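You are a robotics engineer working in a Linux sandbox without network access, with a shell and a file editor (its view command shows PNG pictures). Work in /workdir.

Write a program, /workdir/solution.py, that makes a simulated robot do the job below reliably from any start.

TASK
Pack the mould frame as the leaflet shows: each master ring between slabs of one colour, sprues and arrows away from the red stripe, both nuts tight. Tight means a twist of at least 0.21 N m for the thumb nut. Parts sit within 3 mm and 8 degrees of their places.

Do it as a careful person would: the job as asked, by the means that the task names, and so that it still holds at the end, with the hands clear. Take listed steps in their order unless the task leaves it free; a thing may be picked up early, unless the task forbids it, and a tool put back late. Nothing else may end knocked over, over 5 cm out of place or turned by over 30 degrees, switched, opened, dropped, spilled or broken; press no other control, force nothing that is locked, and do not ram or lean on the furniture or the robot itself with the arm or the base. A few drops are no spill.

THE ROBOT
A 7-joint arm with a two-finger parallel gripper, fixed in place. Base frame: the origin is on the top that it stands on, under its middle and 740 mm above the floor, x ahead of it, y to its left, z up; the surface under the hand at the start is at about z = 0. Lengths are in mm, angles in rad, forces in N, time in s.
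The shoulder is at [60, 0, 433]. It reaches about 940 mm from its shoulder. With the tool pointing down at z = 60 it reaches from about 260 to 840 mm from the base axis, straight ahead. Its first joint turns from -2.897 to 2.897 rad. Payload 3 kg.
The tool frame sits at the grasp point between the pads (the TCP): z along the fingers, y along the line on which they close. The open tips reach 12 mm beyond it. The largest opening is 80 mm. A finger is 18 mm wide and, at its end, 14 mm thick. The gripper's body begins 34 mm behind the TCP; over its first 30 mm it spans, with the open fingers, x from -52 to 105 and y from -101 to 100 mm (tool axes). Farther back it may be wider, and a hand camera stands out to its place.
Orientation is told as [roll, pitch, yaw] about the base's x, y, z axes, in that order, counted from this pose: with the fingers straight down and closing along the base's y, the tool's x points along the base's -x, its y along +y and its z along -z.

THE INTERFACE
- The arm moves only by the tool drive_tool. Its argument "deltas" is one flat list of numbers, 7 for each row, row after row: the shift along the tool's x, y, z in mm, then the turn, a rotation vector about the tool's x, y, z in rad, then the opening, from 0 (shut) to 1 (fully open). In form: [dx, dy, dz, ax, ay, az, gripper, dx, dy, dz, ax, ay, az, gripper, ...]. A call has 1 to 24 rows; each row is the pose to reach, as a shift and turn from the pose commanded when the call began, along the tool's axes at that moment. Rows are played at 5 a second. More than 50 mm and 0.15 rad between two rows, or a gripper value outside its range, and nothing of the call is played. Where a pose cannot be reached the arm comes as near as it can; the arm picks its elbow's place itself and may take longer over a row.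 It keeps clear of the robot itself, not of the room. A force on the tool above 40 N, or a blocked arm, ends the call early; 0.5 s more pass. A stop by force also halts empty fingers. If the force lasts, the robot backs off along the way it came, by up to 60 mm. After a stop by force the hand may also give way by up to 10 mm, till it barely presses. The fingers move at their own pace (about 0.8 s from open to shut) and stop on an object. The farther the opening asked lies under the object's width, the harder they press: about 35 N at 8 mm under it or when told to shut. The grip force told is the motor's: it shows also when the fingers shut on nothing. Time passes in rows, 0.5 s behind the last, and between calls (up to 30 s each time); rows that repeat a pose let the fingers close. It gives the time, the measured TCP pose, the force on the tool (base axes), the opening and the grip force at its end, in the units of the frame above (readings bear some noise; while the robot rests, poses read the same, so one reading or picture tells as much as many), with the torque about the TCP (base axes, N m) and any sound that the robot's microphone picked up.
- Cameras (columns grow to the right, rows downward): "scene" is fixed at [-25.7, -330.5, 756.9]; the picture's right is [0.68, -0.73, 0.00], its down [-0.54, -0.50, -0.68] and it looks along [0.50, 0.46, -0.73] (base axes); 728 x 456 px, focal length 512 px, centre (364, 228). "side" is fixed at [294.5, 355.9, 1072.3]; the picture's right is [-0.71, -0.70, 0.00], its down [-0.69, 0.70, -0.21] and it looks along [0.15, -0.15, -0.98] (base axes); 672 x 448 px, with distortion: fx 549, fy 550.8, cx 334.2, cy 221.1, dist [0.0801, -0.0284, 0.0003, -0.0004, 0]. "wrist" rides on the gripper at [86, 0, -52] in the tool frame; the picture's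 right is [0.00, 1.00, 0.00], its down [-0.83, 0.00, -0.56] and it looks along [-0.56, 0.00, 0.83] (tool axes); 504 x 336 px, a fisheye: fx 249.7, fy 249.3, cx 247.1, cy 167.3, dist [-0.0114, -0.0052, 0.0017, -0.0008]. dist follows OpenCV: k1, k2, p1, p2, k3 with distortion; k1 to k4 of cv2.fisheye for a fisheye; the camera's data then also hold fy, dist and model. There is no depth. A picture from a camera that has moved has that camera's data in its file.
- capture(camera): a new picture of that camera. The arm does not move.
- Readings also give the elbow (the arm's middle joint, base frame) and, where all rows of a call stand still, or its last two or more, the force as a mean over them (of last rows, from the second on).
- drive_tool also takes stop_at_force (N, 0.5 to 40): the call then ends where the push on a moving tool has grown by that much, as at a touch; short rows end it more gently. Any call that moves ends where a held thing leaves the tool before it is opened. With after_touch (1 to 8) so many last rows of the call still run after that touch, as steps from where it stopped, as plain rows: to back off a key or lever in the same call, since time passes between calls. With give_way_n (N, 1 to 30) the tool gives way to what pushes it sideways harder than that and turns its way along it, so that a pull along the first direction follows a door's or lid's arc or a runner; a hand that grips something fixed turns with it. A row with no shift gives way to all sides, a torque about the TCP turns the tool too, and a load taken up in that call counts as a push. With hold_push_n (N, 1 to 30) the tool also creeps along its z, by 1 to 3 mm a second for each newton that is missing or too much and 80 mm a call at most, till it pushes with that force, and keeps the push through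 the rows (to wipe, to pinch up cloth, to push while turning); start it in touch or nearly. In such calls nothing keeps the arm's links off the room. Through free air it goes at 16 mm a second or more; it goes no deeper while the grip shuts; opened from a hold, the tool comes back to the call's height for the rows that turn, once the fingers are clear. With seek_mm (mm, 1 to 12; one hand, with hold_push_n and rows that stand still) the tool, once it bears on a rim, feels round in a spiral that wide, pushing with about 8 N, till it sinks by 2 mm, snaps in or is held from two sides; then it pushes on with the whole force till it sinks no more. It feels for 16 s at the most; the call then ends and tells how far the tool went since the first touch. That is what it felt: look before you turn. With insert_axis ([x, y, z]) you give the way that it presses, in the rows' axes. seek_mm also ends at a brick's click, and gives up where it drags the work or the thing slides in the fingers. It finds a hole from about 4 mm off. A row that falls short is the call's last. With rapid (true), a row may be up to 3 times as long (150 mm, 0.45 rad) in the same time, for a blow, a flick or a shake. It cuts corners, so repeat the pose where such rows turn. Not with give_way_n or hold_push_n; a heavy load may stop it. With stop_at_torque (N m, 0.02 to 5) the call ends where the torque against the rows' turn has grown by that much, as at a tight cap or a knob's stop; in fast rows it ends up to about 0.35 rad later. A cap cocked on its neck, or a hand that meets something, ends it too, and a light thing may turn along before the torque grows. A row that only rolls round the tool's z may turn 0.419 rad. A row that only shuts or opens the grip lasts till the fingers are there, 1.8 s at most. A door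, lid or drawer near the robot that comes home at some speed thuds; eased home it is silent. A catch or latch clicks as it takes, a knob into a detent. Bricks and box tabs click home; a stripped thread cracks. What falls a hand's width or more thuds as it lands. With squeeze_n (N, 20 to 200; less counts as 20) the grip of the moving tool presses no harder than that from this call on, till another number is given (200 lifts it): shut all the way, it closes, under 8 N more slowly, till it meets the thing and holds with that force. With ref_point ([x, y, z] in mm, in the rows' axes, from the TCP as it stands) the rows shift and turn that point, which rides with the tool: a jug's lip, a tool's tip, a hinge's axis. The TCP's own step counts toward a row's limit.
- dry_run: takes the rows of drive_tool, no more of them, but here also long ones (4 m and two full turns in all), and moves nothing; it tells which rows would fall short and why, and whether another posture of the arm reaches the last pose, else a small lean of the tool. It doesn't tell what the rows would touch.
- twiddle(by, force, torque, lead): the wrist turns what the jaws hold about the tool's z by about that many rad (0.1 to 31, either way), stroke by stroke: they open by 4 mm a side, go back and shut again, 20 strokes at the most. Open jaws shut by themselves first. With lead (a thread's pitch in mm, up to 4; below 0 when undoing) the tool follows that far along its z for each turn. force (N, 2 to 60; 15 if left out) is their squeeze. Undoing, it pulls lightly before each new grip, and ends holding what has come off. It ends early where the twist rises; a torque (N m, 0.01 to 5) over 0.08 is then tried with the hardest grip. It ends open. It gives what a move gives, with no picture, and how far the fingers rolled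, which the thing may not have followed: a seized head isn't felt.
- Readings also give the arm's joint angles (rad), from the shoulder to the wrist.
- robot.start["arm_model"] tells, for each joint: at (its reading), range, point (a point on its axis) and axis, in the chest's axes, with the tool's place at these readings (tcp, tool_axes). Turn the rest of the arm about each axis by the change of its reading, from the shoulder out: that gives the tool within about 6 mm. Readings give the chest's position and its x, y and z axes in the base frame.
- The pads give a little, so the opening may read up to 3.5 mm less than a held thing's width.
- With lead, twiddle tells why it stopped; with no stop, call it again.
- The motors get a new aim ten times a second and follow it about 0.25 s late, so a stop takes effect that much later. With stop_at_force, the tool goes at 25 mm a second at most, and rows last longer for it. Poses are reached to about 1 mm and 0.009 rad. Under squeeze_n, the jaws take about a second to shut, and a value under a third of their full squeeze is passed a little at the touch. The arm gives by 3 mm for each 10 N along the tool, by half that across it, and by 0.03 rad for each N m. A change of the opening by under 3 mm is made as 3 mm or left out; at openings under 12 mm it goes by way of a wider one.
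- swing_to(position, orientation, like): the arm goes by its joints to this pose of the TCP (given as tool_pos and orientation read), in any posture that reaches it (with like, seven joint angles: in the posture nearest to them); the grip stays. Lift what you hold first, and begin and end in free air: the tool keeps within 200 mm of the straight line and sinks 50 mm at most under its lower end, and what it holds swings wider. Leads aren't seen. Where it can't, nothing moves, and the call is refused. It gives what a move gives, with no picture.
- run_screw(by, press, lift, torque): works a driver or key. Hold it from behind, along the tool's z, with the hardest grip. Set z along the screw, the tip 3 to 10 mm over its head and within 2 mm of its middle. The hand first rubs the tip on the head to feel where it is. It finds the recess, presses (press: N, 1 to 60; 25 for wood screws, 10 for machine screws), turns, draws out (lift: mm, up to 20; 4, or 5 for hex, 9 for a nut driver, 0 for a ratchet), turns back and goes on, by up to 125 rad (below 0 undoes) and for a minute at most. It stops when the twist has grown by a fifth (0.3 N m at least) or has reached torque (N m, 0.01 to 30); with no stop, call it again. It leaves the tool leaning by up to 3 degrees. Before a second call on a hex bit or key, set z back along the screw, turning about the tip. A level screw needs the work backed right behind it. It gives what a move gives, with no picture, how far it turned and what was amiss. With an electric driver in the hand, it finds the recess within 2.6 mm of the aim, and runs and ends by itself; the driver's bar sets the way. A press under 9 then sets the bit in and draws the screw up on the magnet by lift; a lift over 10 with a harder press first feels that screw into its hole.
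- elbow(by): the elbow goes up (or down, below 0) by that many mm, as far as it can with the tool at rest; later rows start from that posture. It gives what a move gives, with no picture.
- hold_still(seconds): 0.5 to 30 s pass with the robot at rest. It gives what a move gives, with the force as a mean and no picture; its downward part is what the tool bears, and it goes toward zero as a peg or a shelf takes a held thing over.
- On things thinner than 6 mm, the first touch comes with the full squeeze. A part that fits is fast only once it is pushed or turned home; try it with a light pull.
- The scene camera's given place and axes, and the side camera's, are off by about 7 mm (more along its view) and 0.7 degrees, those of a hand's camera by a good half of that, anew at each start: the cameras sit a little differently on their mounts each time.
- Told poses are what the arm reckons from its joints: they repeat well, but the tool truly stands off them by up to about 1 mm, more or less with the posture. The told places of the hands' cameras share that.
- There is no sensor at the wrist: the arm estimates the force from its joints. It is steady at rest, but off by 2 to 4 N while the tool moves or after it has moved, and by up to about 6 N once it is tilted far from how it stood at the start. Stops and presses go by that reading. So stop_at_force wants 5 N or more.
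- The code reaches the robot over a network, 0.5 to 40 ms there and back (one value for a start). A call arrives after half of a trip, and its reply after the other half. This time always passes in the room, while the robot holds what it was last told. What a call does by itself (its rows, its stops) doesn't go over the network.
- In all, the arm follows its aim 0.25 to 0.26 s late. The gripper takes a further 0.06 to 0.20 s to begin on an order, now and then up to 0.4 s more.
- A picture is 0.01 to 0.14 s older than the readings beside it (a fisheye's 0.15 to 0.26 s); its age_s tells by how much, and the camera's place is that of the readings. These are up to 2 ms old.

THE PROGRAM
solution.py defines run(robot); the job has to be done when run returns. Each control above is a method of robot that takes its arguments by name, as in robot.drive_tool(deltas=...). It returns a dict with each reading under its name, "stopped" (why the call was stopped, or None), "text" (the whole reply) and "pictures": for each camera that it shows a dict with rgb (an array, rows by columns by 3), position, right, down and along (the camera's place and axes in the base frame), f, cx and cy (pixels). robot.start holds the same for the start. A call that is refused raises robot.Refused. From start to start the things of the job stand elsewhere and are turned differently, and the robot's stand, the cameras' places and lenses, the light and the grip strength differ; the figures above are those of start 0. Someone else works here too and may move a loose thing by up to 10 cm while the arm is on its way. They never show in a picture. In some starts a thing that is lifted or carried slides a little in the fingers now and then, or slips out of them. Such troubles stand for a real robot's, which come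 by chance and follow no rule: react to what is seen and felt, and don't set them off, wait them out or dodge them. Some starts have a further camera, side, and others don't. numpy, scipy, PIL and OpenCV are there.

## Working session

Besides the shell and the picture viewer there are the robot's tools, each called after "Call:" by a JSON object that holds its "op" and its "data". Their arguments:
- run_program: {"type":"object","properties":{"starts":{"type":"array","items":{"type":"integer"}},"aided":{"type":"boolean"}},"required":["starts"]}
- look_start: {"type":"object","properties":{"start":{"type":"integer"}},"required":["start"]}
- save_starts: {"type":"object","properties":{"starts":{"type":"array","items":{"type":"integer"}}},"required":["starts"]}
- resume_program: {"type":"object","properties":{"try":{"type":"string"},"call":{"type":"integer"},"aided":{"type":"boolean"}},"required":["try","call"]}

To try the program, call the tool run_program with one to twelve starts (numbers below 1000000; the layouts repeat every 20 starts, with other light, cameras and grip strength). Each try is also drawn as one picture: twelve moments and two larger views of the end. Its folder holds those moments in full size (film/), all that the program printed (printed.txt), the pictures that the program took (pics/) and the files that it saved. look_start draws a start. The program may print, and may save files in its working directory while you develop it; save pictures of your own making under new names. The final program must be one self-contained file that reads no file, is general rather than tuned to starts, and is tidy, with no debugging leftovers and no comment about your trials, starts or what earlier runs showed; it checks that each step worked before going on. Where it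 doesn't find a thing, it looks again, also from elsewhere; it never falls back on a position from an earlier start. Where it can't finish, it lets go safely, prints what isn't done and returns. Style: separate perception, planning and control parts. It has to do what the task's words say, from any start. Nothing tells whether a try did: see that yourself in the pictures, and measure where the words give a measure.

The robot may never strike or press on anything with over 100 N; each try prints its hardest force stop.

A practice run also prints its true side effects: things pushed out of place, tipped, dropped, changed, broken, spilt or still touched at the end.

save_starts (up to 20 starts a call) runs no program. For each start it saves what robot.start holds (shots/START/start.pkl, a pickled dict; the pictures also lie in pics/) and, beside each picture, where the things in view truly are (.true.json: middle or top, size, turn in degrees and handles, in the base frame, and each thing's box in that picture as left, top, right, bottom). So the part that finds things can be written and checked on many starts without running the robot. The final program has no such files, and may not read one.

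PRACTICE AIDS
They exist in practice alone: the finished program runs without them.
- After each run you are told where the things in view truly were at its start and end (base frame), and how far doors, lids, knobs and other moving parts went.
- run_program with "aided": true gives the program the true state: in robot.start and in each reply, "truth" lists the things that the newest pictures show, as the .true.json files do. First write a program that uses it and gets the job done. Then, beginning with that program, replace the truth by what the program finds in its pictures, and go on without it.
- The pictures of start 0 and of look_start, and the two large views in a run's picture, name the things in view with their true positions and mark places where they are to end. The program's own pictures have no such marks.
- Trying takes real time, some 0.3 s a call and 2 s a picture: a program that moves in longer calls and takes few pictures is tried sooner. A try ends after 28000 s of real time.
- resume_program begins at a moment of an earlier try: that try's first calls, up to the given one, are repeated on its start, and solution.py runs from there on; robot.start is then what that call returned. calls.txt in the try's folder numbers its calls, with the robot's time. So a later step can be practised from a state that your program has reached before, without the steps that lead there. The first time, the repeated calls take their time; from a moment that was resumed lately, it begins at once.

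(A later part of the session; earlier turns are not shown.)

```bash
cd /workdir && cat src/50_job.py
```

```text
# ======================================================================================
# The job
# ======================================================================================

STOCK = {PLATE: 1, FRAME: 2, HOLDER: 1, NUT: 2, RING: 3, PIN: 2, **dict.fromkeys(SLABS, 2)}   # slabs count by colour
STEADY = (0.6, 0.6, 0.6, 0.003, 0.003, 0.004)  # how far the mould may seem off its known pose


class Job:
    def __init__(self, robot):
        self.robot = robot
        self.reach = Reach(robot.start)
        self.planner = Planner(self.reach)
        self.arm = Arm(robot, self.planner)
        self.stack = Stack(Thing(BASE, np.eye(4)))
        self.mould = None                     # the stack at its pose
        self.loose = []                       # the things round it
        self.leaflet = np.zeros((0, 3))
        self.places = []                      # where things have lain: these points are on the bench
        self.load = None                      # the part in the hand, with its pose in the tool frame
        self.source = None                    # that part as it lay

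    # ---------------------------------------------------------------------------- moving

    def known(self, but=None):
        return [thing for thing in [self.mould, *self.loose] if thing and thing is not but]

    def obstacles(self, but=None):
        return np.vstack([STAND, self.leaflet] + [thing.points for thing in self.known(but)])

    def travel(self, goal):
        self.arm.move(*self.planner.route(self.arm.aim, goal, self.load, self.obstacles()), settle=3)

    def fly(self, goal):
        """Takes the empty hand to a pose, by the joints where it can, so that the elbow stays upright."""
        arm = self.arm
        plan = self.planner.swing(arm.aim, arm.angles, goal, self.obstacles())
        if plan:
            arm.move(plan[0])
            arm.swing(*plan[1:])
        arm.opening = 80.0
        self.travel(goal)

    def look_at(self, target, height, yaw=None, avoid=()):
        yaw = yaw_of(self.arm.aim) if yaw is None else yaw
        tool = self.planner.viewpoint(target, height, self.obstacles(), yaw, avoid)
        if tool is None:
            raise Failure("there is no pose from which to see that place")
        self.fly(tool)
        return self.arm.look()

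    # --------------------------------------------------------------------------- finding

    def overviews(self):
        """Views of the whole bench: those of the start, then new ones from high above."""
        pictures = self.robot.start["pictures"]
        yield self.arm.view_of(pictures["wrist"])
        yield from (View(picture) for name, picture in pictures.items() if name != "wrist")
        for bearing in (0, 0.8, -0.8, 1.6, -1.6):
            self.fly(pose(*self.reach.shoulder[:2], 330, bearing) @ pose(450) @ DOWN)
            yield self.arm.look()
            yield View(self.robot.capture(camera="scene")["pictures"]["scene"])

    def find_mould(self):
        """Finds the base plate. Gives a view of it from above."""
        for overview in self.overviews():
            for rough in detect(overview, BASE, self.reach.shoulder, 750):
                self.arm.move(at_height(self.arm.aim, max(self.arm.aim[2, 3], 300)))
                view = self.look_at(carry(rough.pose, (0, 70, 0)), 290, yaw_of(rough.pose) + np.pi / 2)
                for base in detect(view, BASE, rough.pose[:, 3], 100):
                    self.mould = Thing(self.stack, base.pose)
                    return view
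        raise Failure("the base plate is nowhere to be seen")

    def calibrate(self):
        """Finds the hand camera's true mount and the base plate's exact pose from views all round."""
        views = []
        for yaw, height, y in ((0, 200, 0), (0, 90, 0), (-1, 110, 0), (1.2, 110, 0), (2.1, 100, -10), (np.pi, 90, -25)):
            tool = self.mould.pose @ pose(0, y, height, np.pi / 2 + yaw) @ DOWN
            if self.reach.slack(tool) > 5 and clearance(tool, 80, self.obstacles()) > 15:
                self.fly(tool)
                views.append(self.arm.look())
        base = Thing(BASE, self.mould.pose)
        misfit = calibrate(self.arm.mount, views, [base])
        log('calib', len(views), misfit, self.arm.mount.correction, base.pose, pic=(views[1], [base]))  # DBG
        if misfit > 0.6:
            raise Failure("the views of the base plate do not agree")
        self.mould.pose = base.pose

    def missing(self, model):
        return max(0, STOCK[model] - len(alike(self.loose + self.stack.things, model)))

    def take_stock(self, view, models=(PLATE, FRAME, HOLDER, *BEDS, NUT, RING)):
        """Notes the parts that a view shows lying on the bench and that are not known yet."""
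        eye = view.camera[:3, 3]
        middle = eye[:2] - 0.45 * eye[2] * view.tool[:2, 0]
        for model in filter(self.missing, models):
            for thing in detect(view, model, middle, 1.1 * eye[2], self.missing(model), self.known()):
                if self.missing(model) and all(other.gap(thing.points).min() > -4 for other in self.known()):
                    self.loose.append(thing)
                    self.places.append(thing.pose[:2, 3])
                    if model is HOLDER and self.missing(PIN):
                        self.loose += [Thing(PIN, thing.pose @ pose(x, 0, 4)) for x in (-30, 30)]
                    log('stock', thing.model.name, thing.pose, thing.support, colour_match(view, thing))  # DBG
        log('survey', pic=(view, self.loose or [self.mould]))  # DBG

    def survey(self, models, rounds=((180, 0), (130, np.pi), (150, np.pi / 2))):
        """Looks over the bench round the mould, from other sides in each round, till no such part is missing."""
        for height, turned in rounds:
            for x, y in ((-240, 70), (-240, -130), (0, -140), (240, -90), (240, 110), (0, 130)):
                if any(self.missing(model) for model in models):
                    yaw = yaw_of(self.mould.pose) + np.pi / 2 + turned
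                    self.take_stock(self.look_at(carry(self.mould.pose, (x, y, 0)), height, yaw))

    def search(self, model, near):
        """Looks from several sides for a part that has got away: on the bench, else on or against other things."""
        views = []
        while self.missing(model) and len(views) < 3:
            views.append(self.look_at(near * [1, 1, 0], 140, avoid=[view.tool for view in views]))
            self.take_stock(views[-1])
        if self.missing(model):
            self.loose += find_stray(views, model, near, self.known())

    def confirm(self, view, part, within):
        """Updates a part's pose from a near view. Tells whether it is still there."""
        others = self.known(part)
        if within < 5 or not part.lies_flat:
            found = [locate(view, part, min(within, 4), 0.04, others)]
            log('confirm', part.model.name, inverse(part.pose) @ found[0].pose, found[0].support, colour_match(view, found[0]), pic=(view, found))  # DBG
            found = [thing for thing in found if thing.support + colour_match(view, thing) / 3 > 0.45]
        else:
            found = detect(view, part.model, part.pose[:, 3], within, 1, others)
            log('confirm', part.model.name, [(t.model.name, _fmt(inverse(part.pose) @ t.pose), _fmt(t.support), _fmt(colour_match(view, t))) for t in found], pic=(view, found or [part]))  # DBG
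        if found and found[0].model is part.model:
            part.pose = found[0].pose
            return True
        gone = [part] + (alike(self.loose, HOLDER) + alike(self.loose, PIN)) * (part.model is PIN)
        self.loose = [thing for thing in self.loose if thing not in gone] + found[:1]
        return False

    def find(self, model, seat):
        """A loose part of this kind, just seen from near, as are its neighbours."""
        for _ in range(4):
            if not any(thing.model is model for thing in self.loose):
                self.survey([model])
            parts = [thing for thing in self.loose if thing.model is model] or alike(self.loose, model)[:1]
            if not parts:
                break
            plans = [(self.planner.grasp_to_fit(part, seat, self.obstacles(part)), part) for part in parts]
            (_, grasp, _), part = min(plans, key=lambda plan: plan[0][0])
            view = self.look_at(part.pose[:3, 3], 90, yaw_of(part.pose @ grasp.tool) if grasp else None)
            if self.confirm(view, part, 40):
                for other in self.loose:
                    if other is not part and other.gap(part.points).min() < 50:
                        seen = locate(view, other, others=self.known(other))
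                        other.pose = seen.pose if seen.support > 0.7 else other.pose
                return part
            self.search(model, part.pose[:3, 3])
        raise Failure(f"no {model.name} is to be found")

    # -------------------------------------------------------------------------- handling

    def take(self, part, grasp):
        """Picks a part up."""
        def over(height):
            return part.pose @ raised(grasp.tool, height)

        arm = self.arm
        arm.opening = grasp.opening
        self.travel(at_height(over(25), max(over(25)[2, 3], min(arm.aim[2, 3], 90))))
        arm.move(over(25), stride=5, settle=3, stop_at_force=12)
        if not self.confirm(arm.look(), part, 2.5):
            raise Failure(f"the {part.model.name} is gone from its place")
        arm.move(over(20), over(0), stride=5, settle=2, stop_at_force=10)
        arm.grip(0.0)
        if not grasp.width - 5 < arm.width < grasp.opening - 5:
            raise Failure(f"the fingers missed the {part.model.name}")
        view = arm.look()
        model = part.model
        if model in SLABS:
            model = squashed(model, abs(grasp.tool[0, 1]) > 0.7, arm.width)
        seen = refine(view, Thing(model, part.pose), (0.6, 1, 0.2, 0.003, 0.003, 0.02), self.known(part), pivot=view.tool)
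        log('shut', arm.width, inverse(view.tool) @ seen.pose @ grasp.tool, seen.support, pic=(view, [seen]))  # DBG
        self.load, self.source = Thing(model, inverse(view.tool) @ seen.pose), part
        self.loose.remove(part)
        arm.move(raised(arm.aim, 20), stride=10)

    def check_load(self):
        """Takes a picture and updates from it how the load sits in the fingers. Gives the view and the part."""
        view = self.arm.look()
        part = find_in_hand(view, Thing(self.load.model, view.tool @ self.load.pose), [self.mould])
        self.load.pose = inverse(view.tool) @ part.pose
        return view, part

    def let_go(self):
        self.load = None
        if self.arm.opening == 0:
            self.arm.grip(min(80.0, self.arm.width + 8))

    def put_down(self, place):
        """Sets the load down beside the mould."""
        arm = self.arm
        self.travel(raised(place, 22) @ inverse(self.load.pose))
        self.check_load()
        tool = place @ inverse(self.load.pose)
        arm.move(raised(tool, 12), stride=5)
        arm.sink(raised(tool, 0.3))
        self.loose.append(Thing(self.source.model, place))
        self.let_go()
        arm.move(raised(arm.aim, 30), stride=15)

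    def line_up(self, step, place):
        """Brings the load over its place on the base plate. Gives the tool's pose with the load at that place."""
        arm, load = self.arm, self.load
        self.travel(raised(self.mould.pose @ place, step.hover + 9) @ inverse(load.pose))
        for _ in range(3):
            view, part = self.check_load()
            mould = refine(view, self.mould, STEADY, [part], pivot=self.mould.pose @ place)
            seat = pose(*(mould.pose @ place - self.mould.pose @ place)[:3, 3]) @ self.mould.pose @ place
            goal = (mould.pose @ place if load.model.radius > 60 else seat) @ inverse(load.pose)
            log('align', inverse(raised(goal, step.hover + 9)) @ view.tool, 'mould', inverse(self.mould.pose @ place) @ mould.pose @ place, mould.support, pic=(view, [part, mould]))  # DBG
            arm.come_down_to(raised(goal, step.hover), load.model.radius * bool(load.model.period))
            if apart(goal, view.tool) < 1.5:
                break
        return goal

    def insert(self, step, place):
        """Lowers the load into its place, as far as the fingers can follow."""
        arm = self.arm
        for _ in range(3):
            tool = self.line_up(step, place)
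            tips = lowest(tool, finger_boxes(arm.width)) - (tool @ self.load.pose)[2, 3]
            left = arm.sink(raised(tool, max(step.rest + 0.2, step.rim + 0.8 - tips)))
            log('sunk', left, arm.force)  # DBG
            if left < 1.8:
                return
            arm.move(raised(tool, step.hover), stride=6)
        raise Failure(f"the {step.model.name} does not go in")

    def press_home(self, step):
        """Presses a slab down with the finger tips till it is flush with its frame."""
        arm = self.arm
        flush = pose(*carry(self.mould.pose @ step.seat, (0, 0, LAYER + TIP)), yaw_of(arm.aim)) @ DOWN
        arm.move(raised(flush, 20), stride=10)
        arm.grip(14.0)
        arm.move(raised(flush, 10), stride=5)
        for height in np.arange(7.5, -3, -2.5):
            arm.play([raised(flush, height)] * 2)
            if arm.lag() > 4:
                break
        proud = arm.pose[2, 3] - flush[2, 3]
        log('pressed', proud, arm.force)  # DBG
        if proud > 1.8:
            raise Failure(f"the {step.model.name} stands proud")

    def sits(self, step, avoid=()):
        """Whether the camera shows the part in its seat."""
        part = Thing(step.model, self.mould.pose @ step.seat)
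        view = self.look_at(part.pose[:3, 3], 100, avoid=avoid)
        mould = refine(view, self.mould, STEADY, [part], pivot=part.pose)
        part = refine(view, Thing(step.model, mould.pose @ step.seat), (1, 1, 0.3, 0.005, 0.005, 0.05), [mould])
        off = inverse(mould.pose @ step.seat) @ part.pose
        log('placed', off, part.support, colour_match(view, part), pic=(view, [part, mould]))  # DBG
        return part.support > 0.5 and np.linalg.norm(off[:3, 3]) < 2.5

    def screw_on(self, step):
        """Puts the held nut on its stud and runs it down till it is tight."""
        arm, stroke = self.arm, np.radians(300)
        stud = (self.mould.pose @ step.seat)[:3, 3]
        yaw = self.reach.bearing(stud) + self.reach.roll_middle + stroke / 2
        spun = yaw - yaw_of(self.mould.pose @ step.seat @ inverse(self.load.pose))
        self.insert(step, step.seat @ pose(yaw=spun))
        arm.play([pose(*arm.aim[:2, 3], arm.aim[2, 3] - 1.9, yaw_of(arm.aim)) @ DOWN] * 2)
        log('preload', arm.lag(), arm.force)  # DBG
        self.load = None
        turns = np.arange(stroke, step.rest / PITCH * 2 * np.pi, stroke) / (2 * np.pi)
        arm.spin_down(stroke, stud[2] + step.rest - PITCH * turns + NUT_GRIP + TIP)
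        firm = 0
        for _ in range(16):
            torque = arm.twist()
            log('torque', torque)  # DBG
            firm += torque >= TIGHT
            if firm == 2:
                return
        raise Impasse("the nut does not get tight")

    def bring(self, step):
        """Finds the step's part and puts it in its seat. A part that lies badly is laid somewhere else first."""
        seat = self.mould.pose @ step.seat
        for _ in range(3):
            part = self.find(step.model, seat)
            _, grasp, place = self.planner.grasp_to_fit(part, seat, self.obstacles(part))
            if grasp:
                break
            plan = self.planner.grasp_to_fetch(part, seat, self.obstacles(part), cv2.convexHull(np.float32(self.places)))
            if plan is None:
                break
            log('fetch', plan[0].tool, part.pose, plan[1])  # DBG
            self.take(part, plan[0])
            self.put_down(plan[1])
        if grasp is None:
            raise Failure(f"the hand cannot get at the {step.model.name}")
        log('grasp', _, grasp.tool)  # DBG
        self.take(part, grasp)
        if step.model is NUT:
            self.screw_on(step)
        else:
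            self.insert(step, inverse(self.mould.pose) @ place)
            self.let_go()
        if step.model in SLABS:
            self.press_home(step)
        self.arm.move(raised(self.arm.aim, 25), stride=13)
        if not self.sits(step):
            raise Failure(f"the {step.model.name} does not sit in its place")

    def free_hand(self):
        """Puts back what the hand still holds, and lifts it clear."""
        arm = self.arm
        log('recover', arm.width, arm.pose, pic=(arm.look(), [Thing(self.load.model, arm.pose @ self.load.pose)] if self.load else [self.mould]))  # DBG
        if self.load and arm.width > 2:
            arm.move(raised(arm.aim, 10), stride=5)
            self.put_down(self.source.pose)
        else:
            self.let_go()
            arm.move(raised(arm.aim, 30), stride=15)

    def recover(self, step):
        """Finds out where the part has got to after a failure. Tells whether that is its seat."""
        last = self.arm.pose
        self.free_hand()
        if self.missing(step.model) and apart(last, self.mould.pose @ step.seat) < 60 and self.sits(step, [last]):
            return True
        self.search(step.model, last[:3, 3])
        return False

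    def fit(self, step):
        for attempt in range(7):
            try:
                if not (attempt and self.recover(step)):
                    self.bring(step)
                self.stack.things.append(Thing(step.model, step.seat))
                return
            except Failure as failure:
                log('FAIL', failure)  # DBG
                print(f"{step.model.name}: {failure}")
        raise Impasse(f"the {step.model.name} could not be fitted")

    def prepare(self):
        view = self.find_mould()
        self.leaflet = find_leaflet(view, self.mould.pose)
        self.calibrate()
        self.leaflet = find_leaflet(view, self.mould.pose)
        self.take_stock(view, [PLATE, FRAME])
        self.survey(STOCK, [(180, 0)])


def run(robot):
    job, steps = Job(robot), packing_steps()
    try:
        job.prepare()
        while steps:
            job.fit(steps[0])
            steps.pop(0)
        print("The mould frame is packed and both nuts are tight.")
    except (Failure, Impasse) as failure:
        print(f"Stopped: {failure}. Not done: {', '.join(step.model.name for step in steps)}.")
    try:
        job.free_hand()
        job.arm.move(at_height(job.arm.aim, max(job.arm.aim[2, 3], 180)))
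    except Failure as failure:
        print(f"The hand could not be drawn back: {failure}.")
```

```bash
cd /workdir && cat src/00_head.py src/10_models.py
```

```text
"""Packs the mould frame: pins, frame, beds, rings, frame, covers, press plate, nuts.

Lengths are in mm and angles in rad. A pose is a 4 x 4 matrix in the robot's base frame.
A part's own frame lies under its middle, z up; its y is the way of its sprue or arrow.
"""
import itertools

import cv2
import numpy as np
from scipy.spatial.transform import Rotation


# ======================================================================================
# Geometry
# ======================================================================================

def pose(x=0.0, y=0.0, z=0.0, yaw=0.0):
    c, s = np.cos(yaw), np.sin(yaw)
    return np.array([[c, -s, 0, x], [s, c, 0, y], [0, 0, 1, z], [0, 0, 0, 1]], float)


def rigid(axes, origin):
    frame = np.eye(4)
    frame[:3, :3], frame[:3, 3] = axes, origin
    return frame


def motion(step):
    """The pose of six numbers: a shift and a rotation vector."""
    return rigid(Rotation.from_rotvec(step[3:]).as_matrix(), step[:3])


def step_of(frame):
    return np.r_[frame[:3, 3], Rotation.from_matrix(frame[:3, :3]).as_rotvec()]


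def turn(x=0.0, y=0.0, z=0.0):
    return motion([0, 0, 0, x, y, z])


def inverse(frame):
    return rigid(frame[:3, :3].T, -frame[:3, :3].T @ frame[:3, 3])


def carry(frame, points):
    return np.asarray(points, float) @ frame[:3, :3].T + frame[:3, 3]


def carry_each(frames, points):
    """The points as each of many poses carries them."""
    return points @ frames[:, :3, :3].transpose(0, 2, 1) + frames[:, None, :3, 3]


def raised(frame, by):
    return pose(z=by) @ frame


def at_height(frame, z):
    return raised(frame, z - frame[2, 3])


def yaw_of(frame):
    return np.arctan2(-frame[0, 1], frame[1, 1])


def tilt_of(frame):
    return np.arccos(np.clip(frame[2, 2], -1, 1))


def apart(a, b):
    return np.linalg.norm(a[:2, 3] - b[:2, 3])


def wrap(angle, period=2 * np.pi):
    return (angle + period / 2) % period - period / 2


def unit(vectors):
    return vectors / (np.linalg.norm(vectors, axis=-1, keepdims=True) + 1e-12)


def grid(radius, cell, z=0.0):
    steps = np.arange(-int(radius / cell), int(radius / cell) + 1) * cell
    x, y = np.meshgrid(steps, steps)
    return np.dstack([x, y, np.full(x.shape, z)])


def box_distance(points, low, high):
    """Signed distance of points from an axis-parallel box."""
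    out = np.maximum(np.subtract(low, points), np.subtract(points, high))
    return np.linalg.norm(np.maximum(out, 0), axis=-1) + np.minimum(out.max(axis=-1), 0)


# ======================================================================================
# Shapes of the parts and of the hand
# ======================================================================================
# An edge is a row of six numbers: a point on it and its direction.

def polyline(corners, z, pitch, closed=True):
    corners = [np.array([x, y, z], float) for x, y in corners]
    rows = []
    for a, b in zip(corners, corners[1:] + corners[:closed]):
        count = max(1, int((np.linalg.norm(b - a) - 2) / pitch))
        rows += [np.r_[a + (b - a) * (k + 1) / (count + 1), unit(b - a)] for k in range(count)]
    return np.array(rows)


class Rect:
    def __init__(self, width, depth, x=0.0, y=0.0):
        self.half, self.middle = np.array([width, depth]) / 2, np.array([x, y])
        self.reach = self.half.max()

    def distance(self, points):
        return box_distance(points[..., :2], self.middle - self.half, self.middle + self.half)

    def rim(self, z, pitch):
        signs = np.array([[-1, -1], [1, -1], [1, 1], [-1, 1]])
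        return polyline(self.middle + signs * self.half, z, pitch)


class Disc:
    def __init__(self, radius, x=0.0, y=0.0):
        self.radius, self.middle = radius, np.array([x, y])
        self.reach = radius

    def distance(self, points):
        return np.linalg.norm(points[..., :2] - self.middle, axis=-1) - self.radius

    def rim(self, z, pitch):
        count = int(2 * np.pi * self.radius / min(pitch, 2.0))
        a = np.arange(count) * 2 * np.pi / count
        out = np.c_[np.cos(a), np.sin(a)]
        return np.c_[self.middle + self.radius * out, 0 * a + z, -out[:, 1], out[:, 0], 0 * a]


class Prism:
    """An upright body with holes through it."""

    def __init__(self, outline, foot, top, colour, holes=()):
        self.outline, self.foot, self.top, self.colour, self.holes = outline, foot, top, colour, holes

    def plan_distance(self, points):
        distance = self.outline.distance(points)
        for hole in self.holes:
            distance = np.maximum(distance, -hole.distance(points))
        return distance

    def contains(self, points):
        inside = (points[..., 2] > self.foot) & (points[..., 2] < self.top)
        inside[inside] = self.plan_distance(points[inside]) < -0.02
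        return inside

    def rims(self, pitch):
        tops = [shape.rim(self.top, pitch) for shape in (self.outline, *self.holes)]
        return np.vstack(tops + [self.outline.rim(self.foot, pitch)[::2]])

    def spots(self, pitch):
        """Points spread over the top face."""
        points = grid(self.outline.reach, pitch, self.top).reshape(-1, 3) + [*self.outline.middle, 0]
        return points[self.plan_distance(points) < -0.3]

    def contours(self, eye):
        if isinstance(self.outline, Rect):
            return np.zeros((0, 6))
        (x, y), radius = self.outline.middle, self.outline.radius
        return Rod((x, y, self.foot), (x, y, self.top), radius, radius, self.colour).contours(eye)


class Rod:
    """A cylinder or cone from point a to point b. `ends` says which end faces show a rim."""

    def __init__(self, a, b, radius_a, radius_b, colour, ends=()):
        self.a, self.b = np.array(a, float), np.array(b, float)
        self.radii, self.colour, self.ends = (radius_a, radius_b), colour, ends
        self.length, self.axis = np.linalg.norm(self.b - self.a), unit(self.b - self.a)

    def distance(self, points):
        along = (points - self.a) @ self.axis
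        across = np.linalg.norm(points - self.a - along[..., None] * self.axis, axis=-1)
        across -= np.interp(along, (0, self.length), self.radii)
        return np.maximum(across, np.abs(along - self.length / 2) - self.length / 2)

    def plan_distance(self, points):
        return self.distance(points * [1, 1, 0] + [0, 0, (self.a[2] + self.b[2]) / 2])

    def contains(self, points):
        return self.distance(points) < -0.1

    def rims(self, pitch):
        axes = Rotation.align_vectors([self.axis], [[0, 0, 1]])[0].as_matrix()
        rims = [Disc(self.radii[end]).rim(end * self.length, pitch) for end in self.ends]
        return np.vstack([np.c_[self.a + r[:, :3] @ axes.T, r[:, 3:] @ axes.T] for r in rims] + [np.zeros((0, 6))])

    def spots(self, pitch):
        return np.linspace(self.a, self.b, int(self.length / pitch) + 2)[1:-1]

    def contours(self, eye):
        share = np.linspace(0, 1, max(3, int(self.length / 1.5) + 1))[1:-1, None]
        side = unit(np.cross(self.axis, eye - self.a))
        rows = []
        for sign in (-1, 1):
            a, b = self.a + sign * self.radii[0] * side, self.b + sign * self.radii[1] * side
            rows.append(np.c_[a + share * (b - a), np.tile(unit(b - a), (len(share), 1))])
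        return np.vstack(rows)


class Model:
    """The shape and colours of a kind of part.

    `level` is the height of its main top face, and `period` the turn after which it looks
    the same (0 for a round part). `marks` are further edges, `paint` coloured patches.
    """

    def __init__(self, name, bodies, level, period, pitch, marks=(), paint=()):
        self.name, self.bodies, self.level, self.period = name, bodies, level, period
        self.marks, self.paint = marks, paint
        self.rims = np.vstack([body.rims(pitch) for body in bodies] + list(marks))
        self.points = np.vstack([self.edges(np.array([300.0, 0, 300]))[:, :3]] + [body.spots(9) for body in bodies])
        self.low, self.high = self.points.min(axis=0), self.points.max(axis=0)
        self.radius = np.linalg.norm(self.points[:, :2], axis=1).max()

    def edges(self, eye):
        return np.vstack([self.rims] + [body.contours(eye) for body in self.bodies])

    def plan_distance(self, points):
        return np.min([body.plan_distance(points) for body in self.bodies], axis=0)

    def hides(self, points, eye):
        """Which points (own frame) the part hides from the eye."""
        reach = np.r_[0.6, 1.2, 2:12:1.5, 12:100:3]
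        rays = points[:, None] + reach[:, None] * unit(eye - points)[:, None]
        near = np.all((rays > self.low - 5) & (rays < self.high + 5), axis=-1)
        near[near] = np.any([body.contains(rays[near]) for body in self.bodies], axis=0)
        return near.any(axis=1)


class Stack:
    """The base plate with what is packed on it, as one model. Its things have poses on the plate."""

    def __init__(self, base):
        self.things, self.radius, self.period = [base], base.model.radius, base.model.period
        self.low, self.high = base.model.low, base.model.high

    def edges(self, eye):
        own = [(thing.pose, thing.model.edges(carry(inverse(thing.pose), eye))) for thing in self.things]
        return np.vstack([np.c_[carry(place, rows[:, :3]), rows[:, 3:] @ place[:3, :3].T] for place, rows in own])

    def hides(self, points, eye):
        hidden = np.zeros(len(points), bool)
        for thing in self.things[::-1]:
            back = inverse(thing.pose)
            hidden[~hidden] = thing.model.hides(carry(back, points[~hidden]), carry(back, eye))
        return hidden

    def plan_distance(self, points):
        return self.things[0].model.plan_distance(points)

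    @property
    def points(self):
        return np.vstack([thing.points for thing in self.things])


COLOURS = ("pink", "orange", "blue")          # as the leaflet has them, along the base plate's x
WINDOWS = (-58.0, 0.0, 58.0)
STUDS = ((-96.0, 0.0), (96.0, 0.0))
BUSHES = ((-96.0, -29.0), (96.0, 29.0))
BASE_TOP, LAYER, PLATE_THICK, STUD_TOP = 14.0, 12.0, 6.0, 56.0
CAVITY_Y = -8.0
PITCH = 1.25                                  # of the studs' thread


def slab_models(colour):
    body = [Prism(Rect(44.9, 60.8), 2, LAYER, colour)]
    groove = Disc(12.2, 0, CAVITY_Y).rim(LAYER, 2)
    cavity = [groove[(np.abs(groove[:, 0]) > 3) | (groove[:, 1] < CAVITY_Y)], Disc(7.25, 0, CAVITY_Y).rim(LAYER, 2)]
    cavity += [polyline([(3.0 * side, 4), (5.4 * side, 30)], LAYER, 2, closed=False) for side in (-1, 1)]
    half = [(2.85, -19.5), (2.85, 5.8), (11.1, 5.8)]
    arrow = polyline(half + [(0, 23.6)] + [(-x, y) for x, y in half[::-1]], LAYER, 1.5)
    return (Model(f"{colour} bed", body, LAYER, 2 * np.pi, 3, cavity),
            Model(f"{colour} cover", body, LAYER, 2 * np.pi, 3, [arrow]))


def squashed(slab, across, width):
    """A slab as it looks when a grip across it, or else along it, presses it to this width."""
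    body = slab.bodies[0]
    size = 2 * body.outline.half
    strain = 1 - (width + 0.15) / size[0 if across else 1]
    scale = 1 + strain * np.array([-1, 0.3] if across else [0.3, -1])
    marks = [rows * [*scale, 1, 1, 1, 1] for rows in slab.marks]
    return Model(slab.name, [Prism(Rect(*size * scale), body.foot, body.top, body.colour)], LAYER, slab.period, 3, marks)


HOLES = [Disc(4.3, x, y) for x, y in STUDS + BUSHES]
STRIPE = Rect(200, 9, 0, -49.5)
BASE = Model("base plate",
             [Prism(Rect(240, 108), 0, BASE_TOP, "grey")]
             + [Rod((x, y, 37), (x, y, STUD_TOP), 3.7, 3.7, "grey", ends=[1]) for x, y in STUDS],
             BASE_TOP, 2 * np.pi, 5,
             [polyline([(-100, -54), (-100, -45), (100, -45), (100, -54)], BASE_TOP, 3, closed=False)]
             + [Disc(radius, x, y).rim(BASE_TOP, 1.5) for x, y in BUSHES for radius in (3.55, 7.65)],
             paint=[(STRIPE, "red")])
HOLDER = Model("pin holder", [Prism(Rect(100, 40), 0, 12, "grey")], 12, np.pi, 3)
PIN = Model("guide pin", [Rod((0, 0, 3), (0, 0, 35), 3.8, 3.8, "brass"),
                          Rod((0, 0, 35), (0, 0, 38), 3.8, 2.8, "brass", ends=[1]),
                          Rod((0, 0, 0), (0, 0, 3), 2.8, 3.8, "brass", ends=[0])], 38, 0, 1.5)
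FRAME = Model("window frame",
              [Prism(Rect(222, 86), 0, LAYER, "grey", HOLES + [Rect(46.2, 62.2, x) for x in WINDOWS])],
              LAYER, np.pi, 5)
PLATE = Model("press plate", [Prism(Rect(222, 86), 0, PLATE_THICK, "grey", HOLES),
                              Prism(Rect(59, 13), PLATE_THICK, 28, "grey")], PLATE_THICK, np.pi, 4)
RING = Model("master ring", [Prism(Disc(11.1), 0, 9, "grey", [Disc(9.6)]),
                             Rod((0, 11, 4.5), (0, 27, 4.5), 1.8, 1.8, "brass"),
                             Rod((0, 27, 4.5), (0, 36.5, 4.5), 1.8, 4.4, "brass", ends=[1])], 9, 2 * np.pi, 2)
NUT = Model("thumb nut", [Prism(Disc(14.7), 6, 16, "brass", [Disc(4.6)]), Prism(Disc(8), 0, 6, "brass")], 16, 0, 2)
BEDS, COVERS = zip(*[slab_models(colour) for colour in COLOURS])
SLABS = BEDS + COVERS
LEAFLET, LEAFLET_LEAN = Rect(420, 297, 0, 148.5), turn(x=np.radians(60))   # it stands on its foot edge

TIP = 12.0                                    # how far the pads reach beyond the TCP


def finger_boxes(opening):
    """The fingers as boxes (low corner, high corner) in the tool frame."""
    gap = opening / 2
    right = [((-9, gap, -10), (9, gap + 14, TIP)), ((-10, gap + 6, -18), (10, gap + 21, -7)),
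             ((-11, gap + 9, -45), (11, gap + 27, -16))]
    return right + [((low[0], -high[1], low[2]), (high[0], -low[1], high[2])) for low, high in right]


HAND_BOXES = [((-52, -101, -200), (36, 101, -34)), ((36, -25, -200), (108, 25, -36))]
STAND = np.vstack([Rect(356, 362, -21, 44).rim(z, 8)[:, :3] for z in (78, 100)])   # the plate under the arm
```

```bash
cd /workdir && cat src/20_perception.py
```

```text
# ======================================================================================
# Perception
# ======================================================================================

# Tints as (log R/G, log B/G) counted from the bench's wood.
TINTS = {"wood": (0, 0), "grey": (-0.16, 0.24), "pink": (0.32, 0.47), "orange": (0.2, -0.11),
         "blue": (-0.54, 0.51), "brass": (0.08, -0.4), "red": (0.65, 0.2)}


class Mount:
    """Where the hand camera sits on the tool, and how far off the told place it truly is."""

    def __init__(self):
        self.pairs = []
        self.correction = np.eye(4)
        self.on_tool, self.bias = np.eye(4), np.zeros(3)

    def note(self, tool, camera):
        """Takes a told tool pose and camera pose; they differ by the mount and a steady bias."""
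        self.pairs.append((tool, camera))
        rows = [np.c_[t[:3, :3], np.eye(3)] for t, _ in self.pairs] + [np.c_[np.zeros((3, 3)), np.diag([0.1, 0.1, 9])]]
        gaps = [c[:3, 3] - t[:3, 3] for t, c in self.pairs] + [np.zeros(3)]
        found = np.linalg.lstsq(np.vstack(rows), np.hstack(gaps), rcond=None)[0]
        axes = Rotation.from_matrix([t[:3, :3].T @ c[:3, :3] for t, c in self.pairs]).mean()
        self.on_tool, self.bias = rigid(axes.as_matrix(), found[:3]), found[3:]


class View:
    """One picture with its camera. A hand camera's view has a mount and the grip's opening."""

    def __init__(self, picture, mount=None, opening=80.0):
        self.lens, self.mount, self.opening = picture, mount, opening
        axes = Rotation.from_matrix(np.array([picture[k] for k in ("right", "down", "along")]).T)
        self.told = rigid(axes.as_matrix(), picture["position"])
        self.image = cv2.GaussianBlur(np.asarray(picture["rgb"], np.float32), (0, 0), 0.7)
        self._colours = self._slopes = None

    @property
    def tool(self):
        return pose(*-self.mount.bias) @ self.told @ inverse(self.mount.on_tool)

    @property
    def camera(self):
        return pose(*-self.mount.bias) @ self.told @ self.mount.correction if self.mount else self.told

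    def pixels(self, local):
        """Pixels of points given in the camera's frame."""
        lens = self.lens
        x, y, z = local[..., 0], local[..., 1], np.maximum(local[..., 2], 1e-3)
        k = lens.get("dist", np.zeros(5))
        if lens.get("model") == "fisheye":
            r = np.hypot(x, y) + 1e-9
            a = np.arctan2(r, z)
            scale = a * np.polyval([*k[3::-1], 1], a * a) / r
            x, y = x * scale, y * scale
        else:
            x, y = np.clip(x / z, -9, 9), np.clip(y / z, -9, 9)
            rr = np.minimum(x * x + y * y, 1.5)
            scale = np.polyval([k[4], k[1], k[0], 1], rr)
            x, y = (x * scale + 2 * k[2] * x * y + k[3] * (rr + 2 * x * x),
                    y * scale + 2 * k[3] * x * y + k[2] * (rr + 2 * y * y))
        return np.stack([lens["f"] * x + lens["cx"], lens.get("fy", lens["f"]) * y + lens["cy"]], axis=-1)

    def project(self, points):
        return self.pixels(carry(inverse(self.camera), points))

    def shows(self, points):
        """Which points lie in the picture and not behind the hand."""
        u, v = np.moveaxis(self.project(points), -1, 0)
        rows, columns = self.image.shape[:2]
        seen = (u > 3) & (u < columns - 4) & (v > 3) & (v < rows - 4)
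        if self.mount:
            seen &= np.hypot(u - self.lens["cx"], v - self.lens["cy"]) < 1.07 * self.lens["f"]
            to_tool = inverse(self.tool)
            eye = (to_tool @ self.camera)[:3, 3]
            rays = carry(to_tool, points) - eye + 1e-9
            for low, high in finger_boxes(self.opening - 1) + [((-30, -101, -90), (24, 101, -35))]:
                a, b = (low - eye) / rays, (high - eye) / rays
                enter, leave = np.minimum(a, b).max(axis=-1), np.maximum(a, b).min(axis=-1)
                seen &= ~((enter < leave) & (enter < 1) & (leave > 0))
        return seen

    @property
    def colours(self):
        """For each colour's name, how surely each pixel has it."""
        if self._colours is None:
            level = np.log(self.image + 4)
            tint = np.dstack([level[..., 0] - level[..., 1], level[..., 2] - level[..., 1]])
            wood, sample = np.array([0.18, -0.27]), tint[::4, ::4].reshape(-1, 2)
            for width in (0.16, 0.1, 0.07, 0.05):
                near = sample[np.linalg.norm(sample - wood, axis=1) < width]
                wood = np.median(near, axis=0) if len(near) > 200 else wood
            misfit = np.array([np.linalg.norm(tint - wood - t, axis=-1) for t in TINTS.values()], np.float32)
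            weight = np.exp((misfit.min(axis=0) - misfit) / 0.04)
            self._colours = dict(zip(TINTS, weight / weight.sum(axis=0)))
        return self._colours

    @property
    def slopes(self):
        """The colour gradient's products xx, xy and yy."""
        if self._slopes is None:
            gx, gy = (cv2.Sobel(self.image, cv2.CV_32F, *way, scale=1 / 8) for way in ((1, 0), (0, 1)))
            products = np.dstack([(gx * gx).sum(axis=2), (gx * gy).sum(axis=2), (gy * gy).sum(axis=2)])
            self._slopes = cv2.GaussianBlur(products, (0, 0), 0.8)
        return self._slopes


def sample(image, pixels, how=cv2.INTER_LINEAR):
    """The image at a two-dimensional array of pixels."""
    pixels = pixels.astype(np.float32)
    return cv2.remap(image, pixels[..., 0], pixels[..., 1], how)


class Thing:
    """A part at a pose. `support` is the share of its edges that the last picture confirmed."""

    def __init__(self, model, place, support=0.0):
        self.model, self.pose, self.support = model, place, support

    @property
    def points(self):
        return carry(self.pose, self.model.points)

    @property
    def lies_flat(self):
        """Whether it lies on the bench itself."""
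        return tilt_of(self.pose) < 0.01 and self.pose[2, 3] < 1.5

    def plan_distance(self, points):
        return self.model.plan_distance(carry(inverse(self.pose), points))

    def gap(self, points):
        """How far points lie, seen from above, outside the box round the thing."""
        return box_distance(carry(inverse(self.pose), points)[..., :2], self.model.low[:2], self.model.high[:2])


def visible_edges(view, thing, others=()):
    """The thing's edges (own frame) that the view shows, with their pixels and normals there."""
    eye = view.camera[:3, 3]
    edges = thing.model.edges(carry(inverse(thing.pose), eye))
    edges = edges[view.shows(carry(thing.pose, edges[:, :3]))]
    for other in (thing, *others):
        if apart(other.pose, thing.pose) < other.model.radius + thing.model.radius + 60:
            back = inverse(other.pose)
            edges = edges[~other.model.hides(carry(back @ thing.pose, edges[:, :3]), carry(back, eye))]
    pixels = view.project(carry(thing.pose, edges[:, :3]))
    along = unit(view.project(carry(thing.pose, edges[:, :3] + 0.2 * edges[:, 3:])) - pixels)
    return edges[:, :3], pixels, along[:, ::-1] * [1, -1]


class Matches:
    """The picture's edges, to a fraction of a pixel, that lie within `reach` of a thing's."""

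    def __init__(self, view, thing, reach, others=()):
        points, pixels, normals = visible_edges(view, thing, others)
        self.view, self.expected = view, len(points)
        offsets, strength = self.search(view, pixels, normals, reach) if len(points) else np.zeros((2, 0))
        found = strength > 3.5
        self.points, self.normals = points[found], normals[found]
        self.pixels = (pixels + offsets[:, None] * normals)[found]
        self.weights = np.minimum(strength[found] / 14, 1)

    @staticmethod
    def search(view, pixels, normals, reach):
        steps = np.arange(-reach - 1, reach + 1.01, 0.5)
        lines = pixels[:, None] + steps[:, None] * normals[:, None]
        along = (normals[:, ::-1] * [1, -1])[:, None]
        profile = np.mean([sample(view.image, lines + k * along, cv2.INTER_CUBIC) for k in (-1.2, 0, 1.2)], axis=0)
        slope = np.linalg.norm(profile[:, 2:] - profile[:, :-2], axis=2)
        peaks = (slope[:, 1:-1] > slope[:, :-2]) & (slope[:, 1:-1] >= slope[:, 2:])
        merit = slope[:, 1:-1] * peaks * np.exp(-(steps[2:-2] / reach) ** 2)
        row, best = np.arange(len(pixels)), merit.argmax(axis=1) + 1
        a, b, c = (slope[row, best + k] for k in (-1, 0, 1))
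        offsets = steps[best + 1] + np.clip(0.25 * (a - c) / np.minimum(a - 2 * b + c, -1e-6), -0.5, 0.5)
        return offsets, b * peaks.any(axis=1)

    def errors(self, in_camera):
        """Pixel errors if the thing has this pose in the camera's frame."""
        return ((self.view.pixels(carry(in_camera, self.points)) - self.pixels) * self.normals).sum(axis=1)

    def support(self, place):
        close = np.abs(self.errors(inverse(self.view.camera) @ place)) < 0.8
        return np.sqrt(self.weights[close]).sum() / max(self.expected, 20)


def solve(errors, weights, start, spread, scale):
    """Robust least squares. `spread` is each unknown's likely size; 0 holds it fixed."""
    x, free = start.copy(), np.flatnonzero(spread)
    spread = np.asarray(spread, float)[free]
    for _ in range(3):
        now = errors(x)
        slopes = np.array([(errors(x + 1e-4 * np.eye(len(x))[k]) - now) * 1e4 for k in free]).T
        change = np.zeros(len(free))
        for _ in range(4):
            trust = weights / (1 + ((now + slopes @ change) / scale) ** 2) / 0.6 ** 2
            change = -np.linalg.solve(slopes.T @ (trust[:, None] * slopes) + np.diag(spread ** -2),
                                      slopes.T @ (trust * now) + x[free] / spread ** 2)
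        x[free] += change
    return x


LYING = (20, 20, 0, 0, 0, 0.5)


def refine(view, thing, spread=LYING, others=(), reaches=(3, 2, 1.5), pivot=None):
    """Fits a thing to the picture's edges. `spread` is told along the axes of the pose `pivot`."""
    pivot = thing.pose if pivot is None else pivot
    before, after = inverse(view.camera) @ pivot, inverse(pivot) @ thing.pose
    step, place = np.zeros(6), thing.pose
    spread = np.multiply(spread, [1, 1, 1, 1, 1, thing.model.period > 0])
    for reach in reaches:
        matches = Matches(view, Thing(thing.model, place), reach, others)
        if len(matches.points) < 8:
            return Thing(thing.model, thing.pose)
        step = solve(lambda s: matches.errors(before @ motion(s) @ after), matches.weights, step, spread, reach / 4)
        place = pivot @ motion(step) @ after
    return Thing(thing.model, place, matches.support(place))


def best_of(view, thing, places, others=()):
    """Of poses near the thing's, the one whose edges lie best on the picture's."""
    points, _, normals = visible_edges(view, thing, others)
    if len(points) < 8:
        return thing
    every = len(points) // 130 + 1
    points, (nx, ny) = points[::every], normals[::every].T
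    local = carry_each(inverse(view.camera) @ np.array(places), points)
    xx, xy, yy = np.moveaxis(sample(view.slopes, view.pixels(local)), -1, 0)
    across = np.maximum(nx * nx * xx + 2 * nx * ny * xy + ny * ny * yy, 0)
    slope = np.maximum(np.sqrt(across) - np.sqrt(np.maximum(xx + yy - across, 0)), 0)
    return Thing(thing.model, places[int((slope / (slope + 8)).sum(axis=1).argmax())])


def locate(view, thing, within=4.0, turned=0.06, others=(), spread=LYING):
    """Finds a thing that lies near a guessed pose."""
    grain = max(1.6 * np.linalg.norm(view.camera[:3, 3] - thing.pose[:3, 3]) / view.lens["f"], within / 8)
    shifts = np.linspace(-within, within, 2 * int(np.ceil(within / grain)) + 1)
    count = int(np.ceil(turned * thing.model.radius / grain / 1.5)) if thing.model.period else 0
    yaws = np.linspace(-turned, turned, 2 * count + 1) if count else [0]
    places = [thing.pose @ pose(x, y, 0, yaw) for x, y, yaw in itertools.product(shifts, shifts, yaws)]
    return refine(view, best_of(view, thing, places, others), spread, others)


def colour_plan(model, points):
    """For each colour, which points (own frame) have it when the part is seen from above."""
    plan = {}
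    for body in model.bodies:
        plan[body.colour] = plan.get(body.colour, False) | (body.plan_distance(points) < 0)
    for shape, colour in model.paint:
        plan[colour] = shape.distance(points) < 0
    return plan


def guesses(view, model, middle, radius, count, known=(), foot=0.0):
    """Poses round `middle` at which the picture has the part's colours, the best first."""
    cell = float(np.clip(model.radius / 30, 1.2, 3))
    ground = grid(radius + model.radius, cell, foot + model.level) + [*middle[:2], 0]
    pixels, seen = view.project(ground), view.shows(ground)
    patch = grid(model.radius + 10, cell)
    maps = {colour: sample(view.colours[colour], pixels) * seen for colour in colour_plan(model, patch)}
    period = np.pi if model in SLABS else model.period
    yaws = np.arange(0, period, 4 * cell / model.radius) if period else [0.0]
    merit, turns = np.full(seen.shape, -1, np.float32), np.zeros(seen.shape)
    for yaw in yaws:
        points = carry(pose(yaw=-yaw), patch)
        gap = model.plan_distance(points)
        around = (gap > 3) & (gap < 10)
        scores = [cv2.filter2D(maps[colour], -1, (area / area.sum() - around / around.sum()).astype(np.float32),
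                               borderType=cv2.BORDER_CONSTANT) for colour, area in colour_plan(model, points).items()]
        score = (np.mean(scores, axis=0) + np.min(scores, axis=0)) / 2
        turns[score > merit] = yaw
        merit = np.maximum(merit, score)
    for thing in known:
        merit[(thing.plan_distance(ground) < 3) | (np.linalg.norm(ground[..., :2] - thing.pose[:2, 3], axis=-1) < 20)] = -1
    merit[np.linalg.norm(ground[..., :2] - middle[:2], axis=-1) > radius] = -1
    found = []
    while len(found) < count and merit.max() > 0.2:
        best = np.unravel_index(merit.argmax(), merit.shape)
        found.append(pose(*ground[best][:2], foot, turns[best]))
        merit[np.linalg.norm(ground - ground[best], axis=-1) < 1.7 * model.high[:2].min()] = -1
    return found


def colour_match(view, thing):
    """How well the thing has its colours and differs from what is round it (0 to 1)."""
    model = thing.model
    cell = max(1.0, model.radius / 30)
    plan = grid(model.radius + 10, cell, model.level).reshape(-1, 3)
    gap = model.plan_distance(plan)
    areas = {colour: [plan[shape.distance(plan) < -1]] for shape, colour in model.paint}
    for body in model.bodies:
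        areas.setdefault(body.colour, []).append(body.spots(cell))

    def share(colour, points, least):
        points = carry(thing.pose, points)
        seen = view.shows(points)
        return sample(view.colours[colour], view.project(points[seen])[None]).mean() if seen.mean() > least else 0.0

    around = plan[(gap > 4) & (gap < 10)]
    return np.mean([share(colour, np.vstack(spots), 0.4) - share(colour, around, 0) for colour, spots in areas.items()])


def is_there(view, thing):
    colour = colour_match(view, thing)
    return colour > 0.25 and thing.support > 0.4 and thing.support + colour / 2 > 0.88


def alike(things, model):
    return [thing for thing in things if thing.model.bodies is model.bodies]


def look_alikes(model):
    """The models, with their turns, that colours alone don't tell from this one."""
    if model in SLABS:
        return [(slab, yaw) for slab in SLABS if slab.bodies is model.bodies for yaw in (0, np.pi)]
    return [(model, 0)]


def detect(view, model, middle, radius, count=1, known=()):
    """The parts that look like this kind round `middle`, but for known ones; the surest first."""
    found = []
    for guess in guesses(view, model, middle, radius, count + 2, known):
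        fits = [locate(view, Thing(m, guess @ pose(yaw=yaw)), 6, 5 / m.radius) for m, yaw in look_alikes(model)]
        best = max(fits, key=lambda thing: thing.support)
        if is_there(view, best) and all(apart(best.pose, t.pose) > 10 for t in found):
            found.append(best)
    return sorted(found, key=lambda thing: -thing.support)


def find_leaflet(view, base):
    """Points on the leaflet that stands behind the base plate: its rim is paler than the bench beside it."""
    rim = LEAFLET.rim(0, 14)
    rim = rim[rim[:, 1] < 100]
    out = np.cross(rim[:, 3:], (0, 0, 1))
    options = itertools.product(range(-120, 121, 4), range(120, 300, 3), (-0.04, -0.02, 0, 0.02, 0.04))
    places = np.array([base @ pose(x, y, 0, yaw) for x, y, yaw in options])

    def paleness(points):
        return np.log(sample(view.image[..., 2], view.project(carry_each(places, points))) + 4)

    inside = np.maximum(*(paleness(carry(LEAFLET_LEAN, rim[:, :3] - gap * out)) for gap in (3, 6)))
    outside = np.maximum(*(paleness(carry(LEAFLET_LEAN, rim[:, :3]) + gap * out) for gap in (4, 12)))
    contrast = np.clip(inside - outside, -0.2, 0.2).mean(axis=1)
    if contrast.max() < 0.13:
        return np.zeros((0, 3))
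    place = places[contrast > 0.93 * contrast.max()].mean(axis=0)
    log('leaflet', inverse(base) @ place, contrast.max())  # DBG
    card = Prism(LEAFLET, 0, 1, "paper")
    return carry(place @ LEAFLET_LEAN, np.vstack([card.rims(5)[:, :3], card.spots(8)]))


def find_in_hand(view, part, others):
    """Finds a held part that may have slid down between the fingers."""
    firm = (0.5, 0.5, 0.3, 0.003, 0.006, 0.02)
    unmoved = refine(view, part, firm, others, pivot=view.tool)
    slid = [refine(view, Thing(part.model, raised(part.pose, -depth)), (0.3, 0.5, 2, *firm[3:]), others, pivot=view.tool)
            for depth in np.arange(1, min(part.model.high[2], 20), 2.0)]
    best = max(slid, key=lambda thing: thing.support)
    log('inhand', inverse(part.pose) @ unmoved.pose, unmoved.support, inverse(part.pose) @ best.pose, best.support, 'SLID' * int(best.support > unmoved.support + 0.1))  # DBG
    return best if best.support > max(unmoved.support + 0.1, 0.4) else unmoved


def find_stray(views, model, near, known):
    return []


def calibrate(mount, views, things):
    """Corrects the hand camera's mount and the things' poses so that all views agree."""
    spread = [4, 4, 4, 0.01, 0.01, 0.01] + [20, 20, 0.3, 0, 0, 0.3] * len(things)
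    spread += [0.2, 0.2, 0.2, 0, 0, 0] * len(views)
    start, steps = [thing.pose for thing in things], np.zeros(len(spread))
    told = [view.camera @ inverse(mount.correction) for view in views]
    for within in (6, 2):
        sights = []
        for (v, view), (t, thing) in itertools.product(enumerate(views), enumerate(things)):
            seen = locate(view, thing, within, 0.015, spread=(5, 5, 3, 0.01, 0.01, 0.02))
            if seen.support > 0.4:
                sights.append((v, t, Matches(view, seen, 1.5)))
        if not sights:
            return np.inf

        def errors(x):
            frames = [motion(step) for step in x.reshape(-1, 6)]
            eyes = [inverse(jitter @ camera @ frames[0]) for jitter, camera in zip(frames[1 + len(things):], told)]
            return np.hstack([matches.errors(eyes[v] @ start[t] @ frames[1 + t]) for v, t, matches in sights])

        for scale in (3, 0.4):
            steps = solve(errors, np.hstack([matches.weights for _, _, matches in sights]), steps, spread, scale)
        mount.correction = motion(steps[:6])
        for t, thing in enumerate(things):
            thing.pose = start[t] @ motion(steps[6 + 6 * t:12 + 6 * t])
    return float(np.median(np.abs(errors(steps))))
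```

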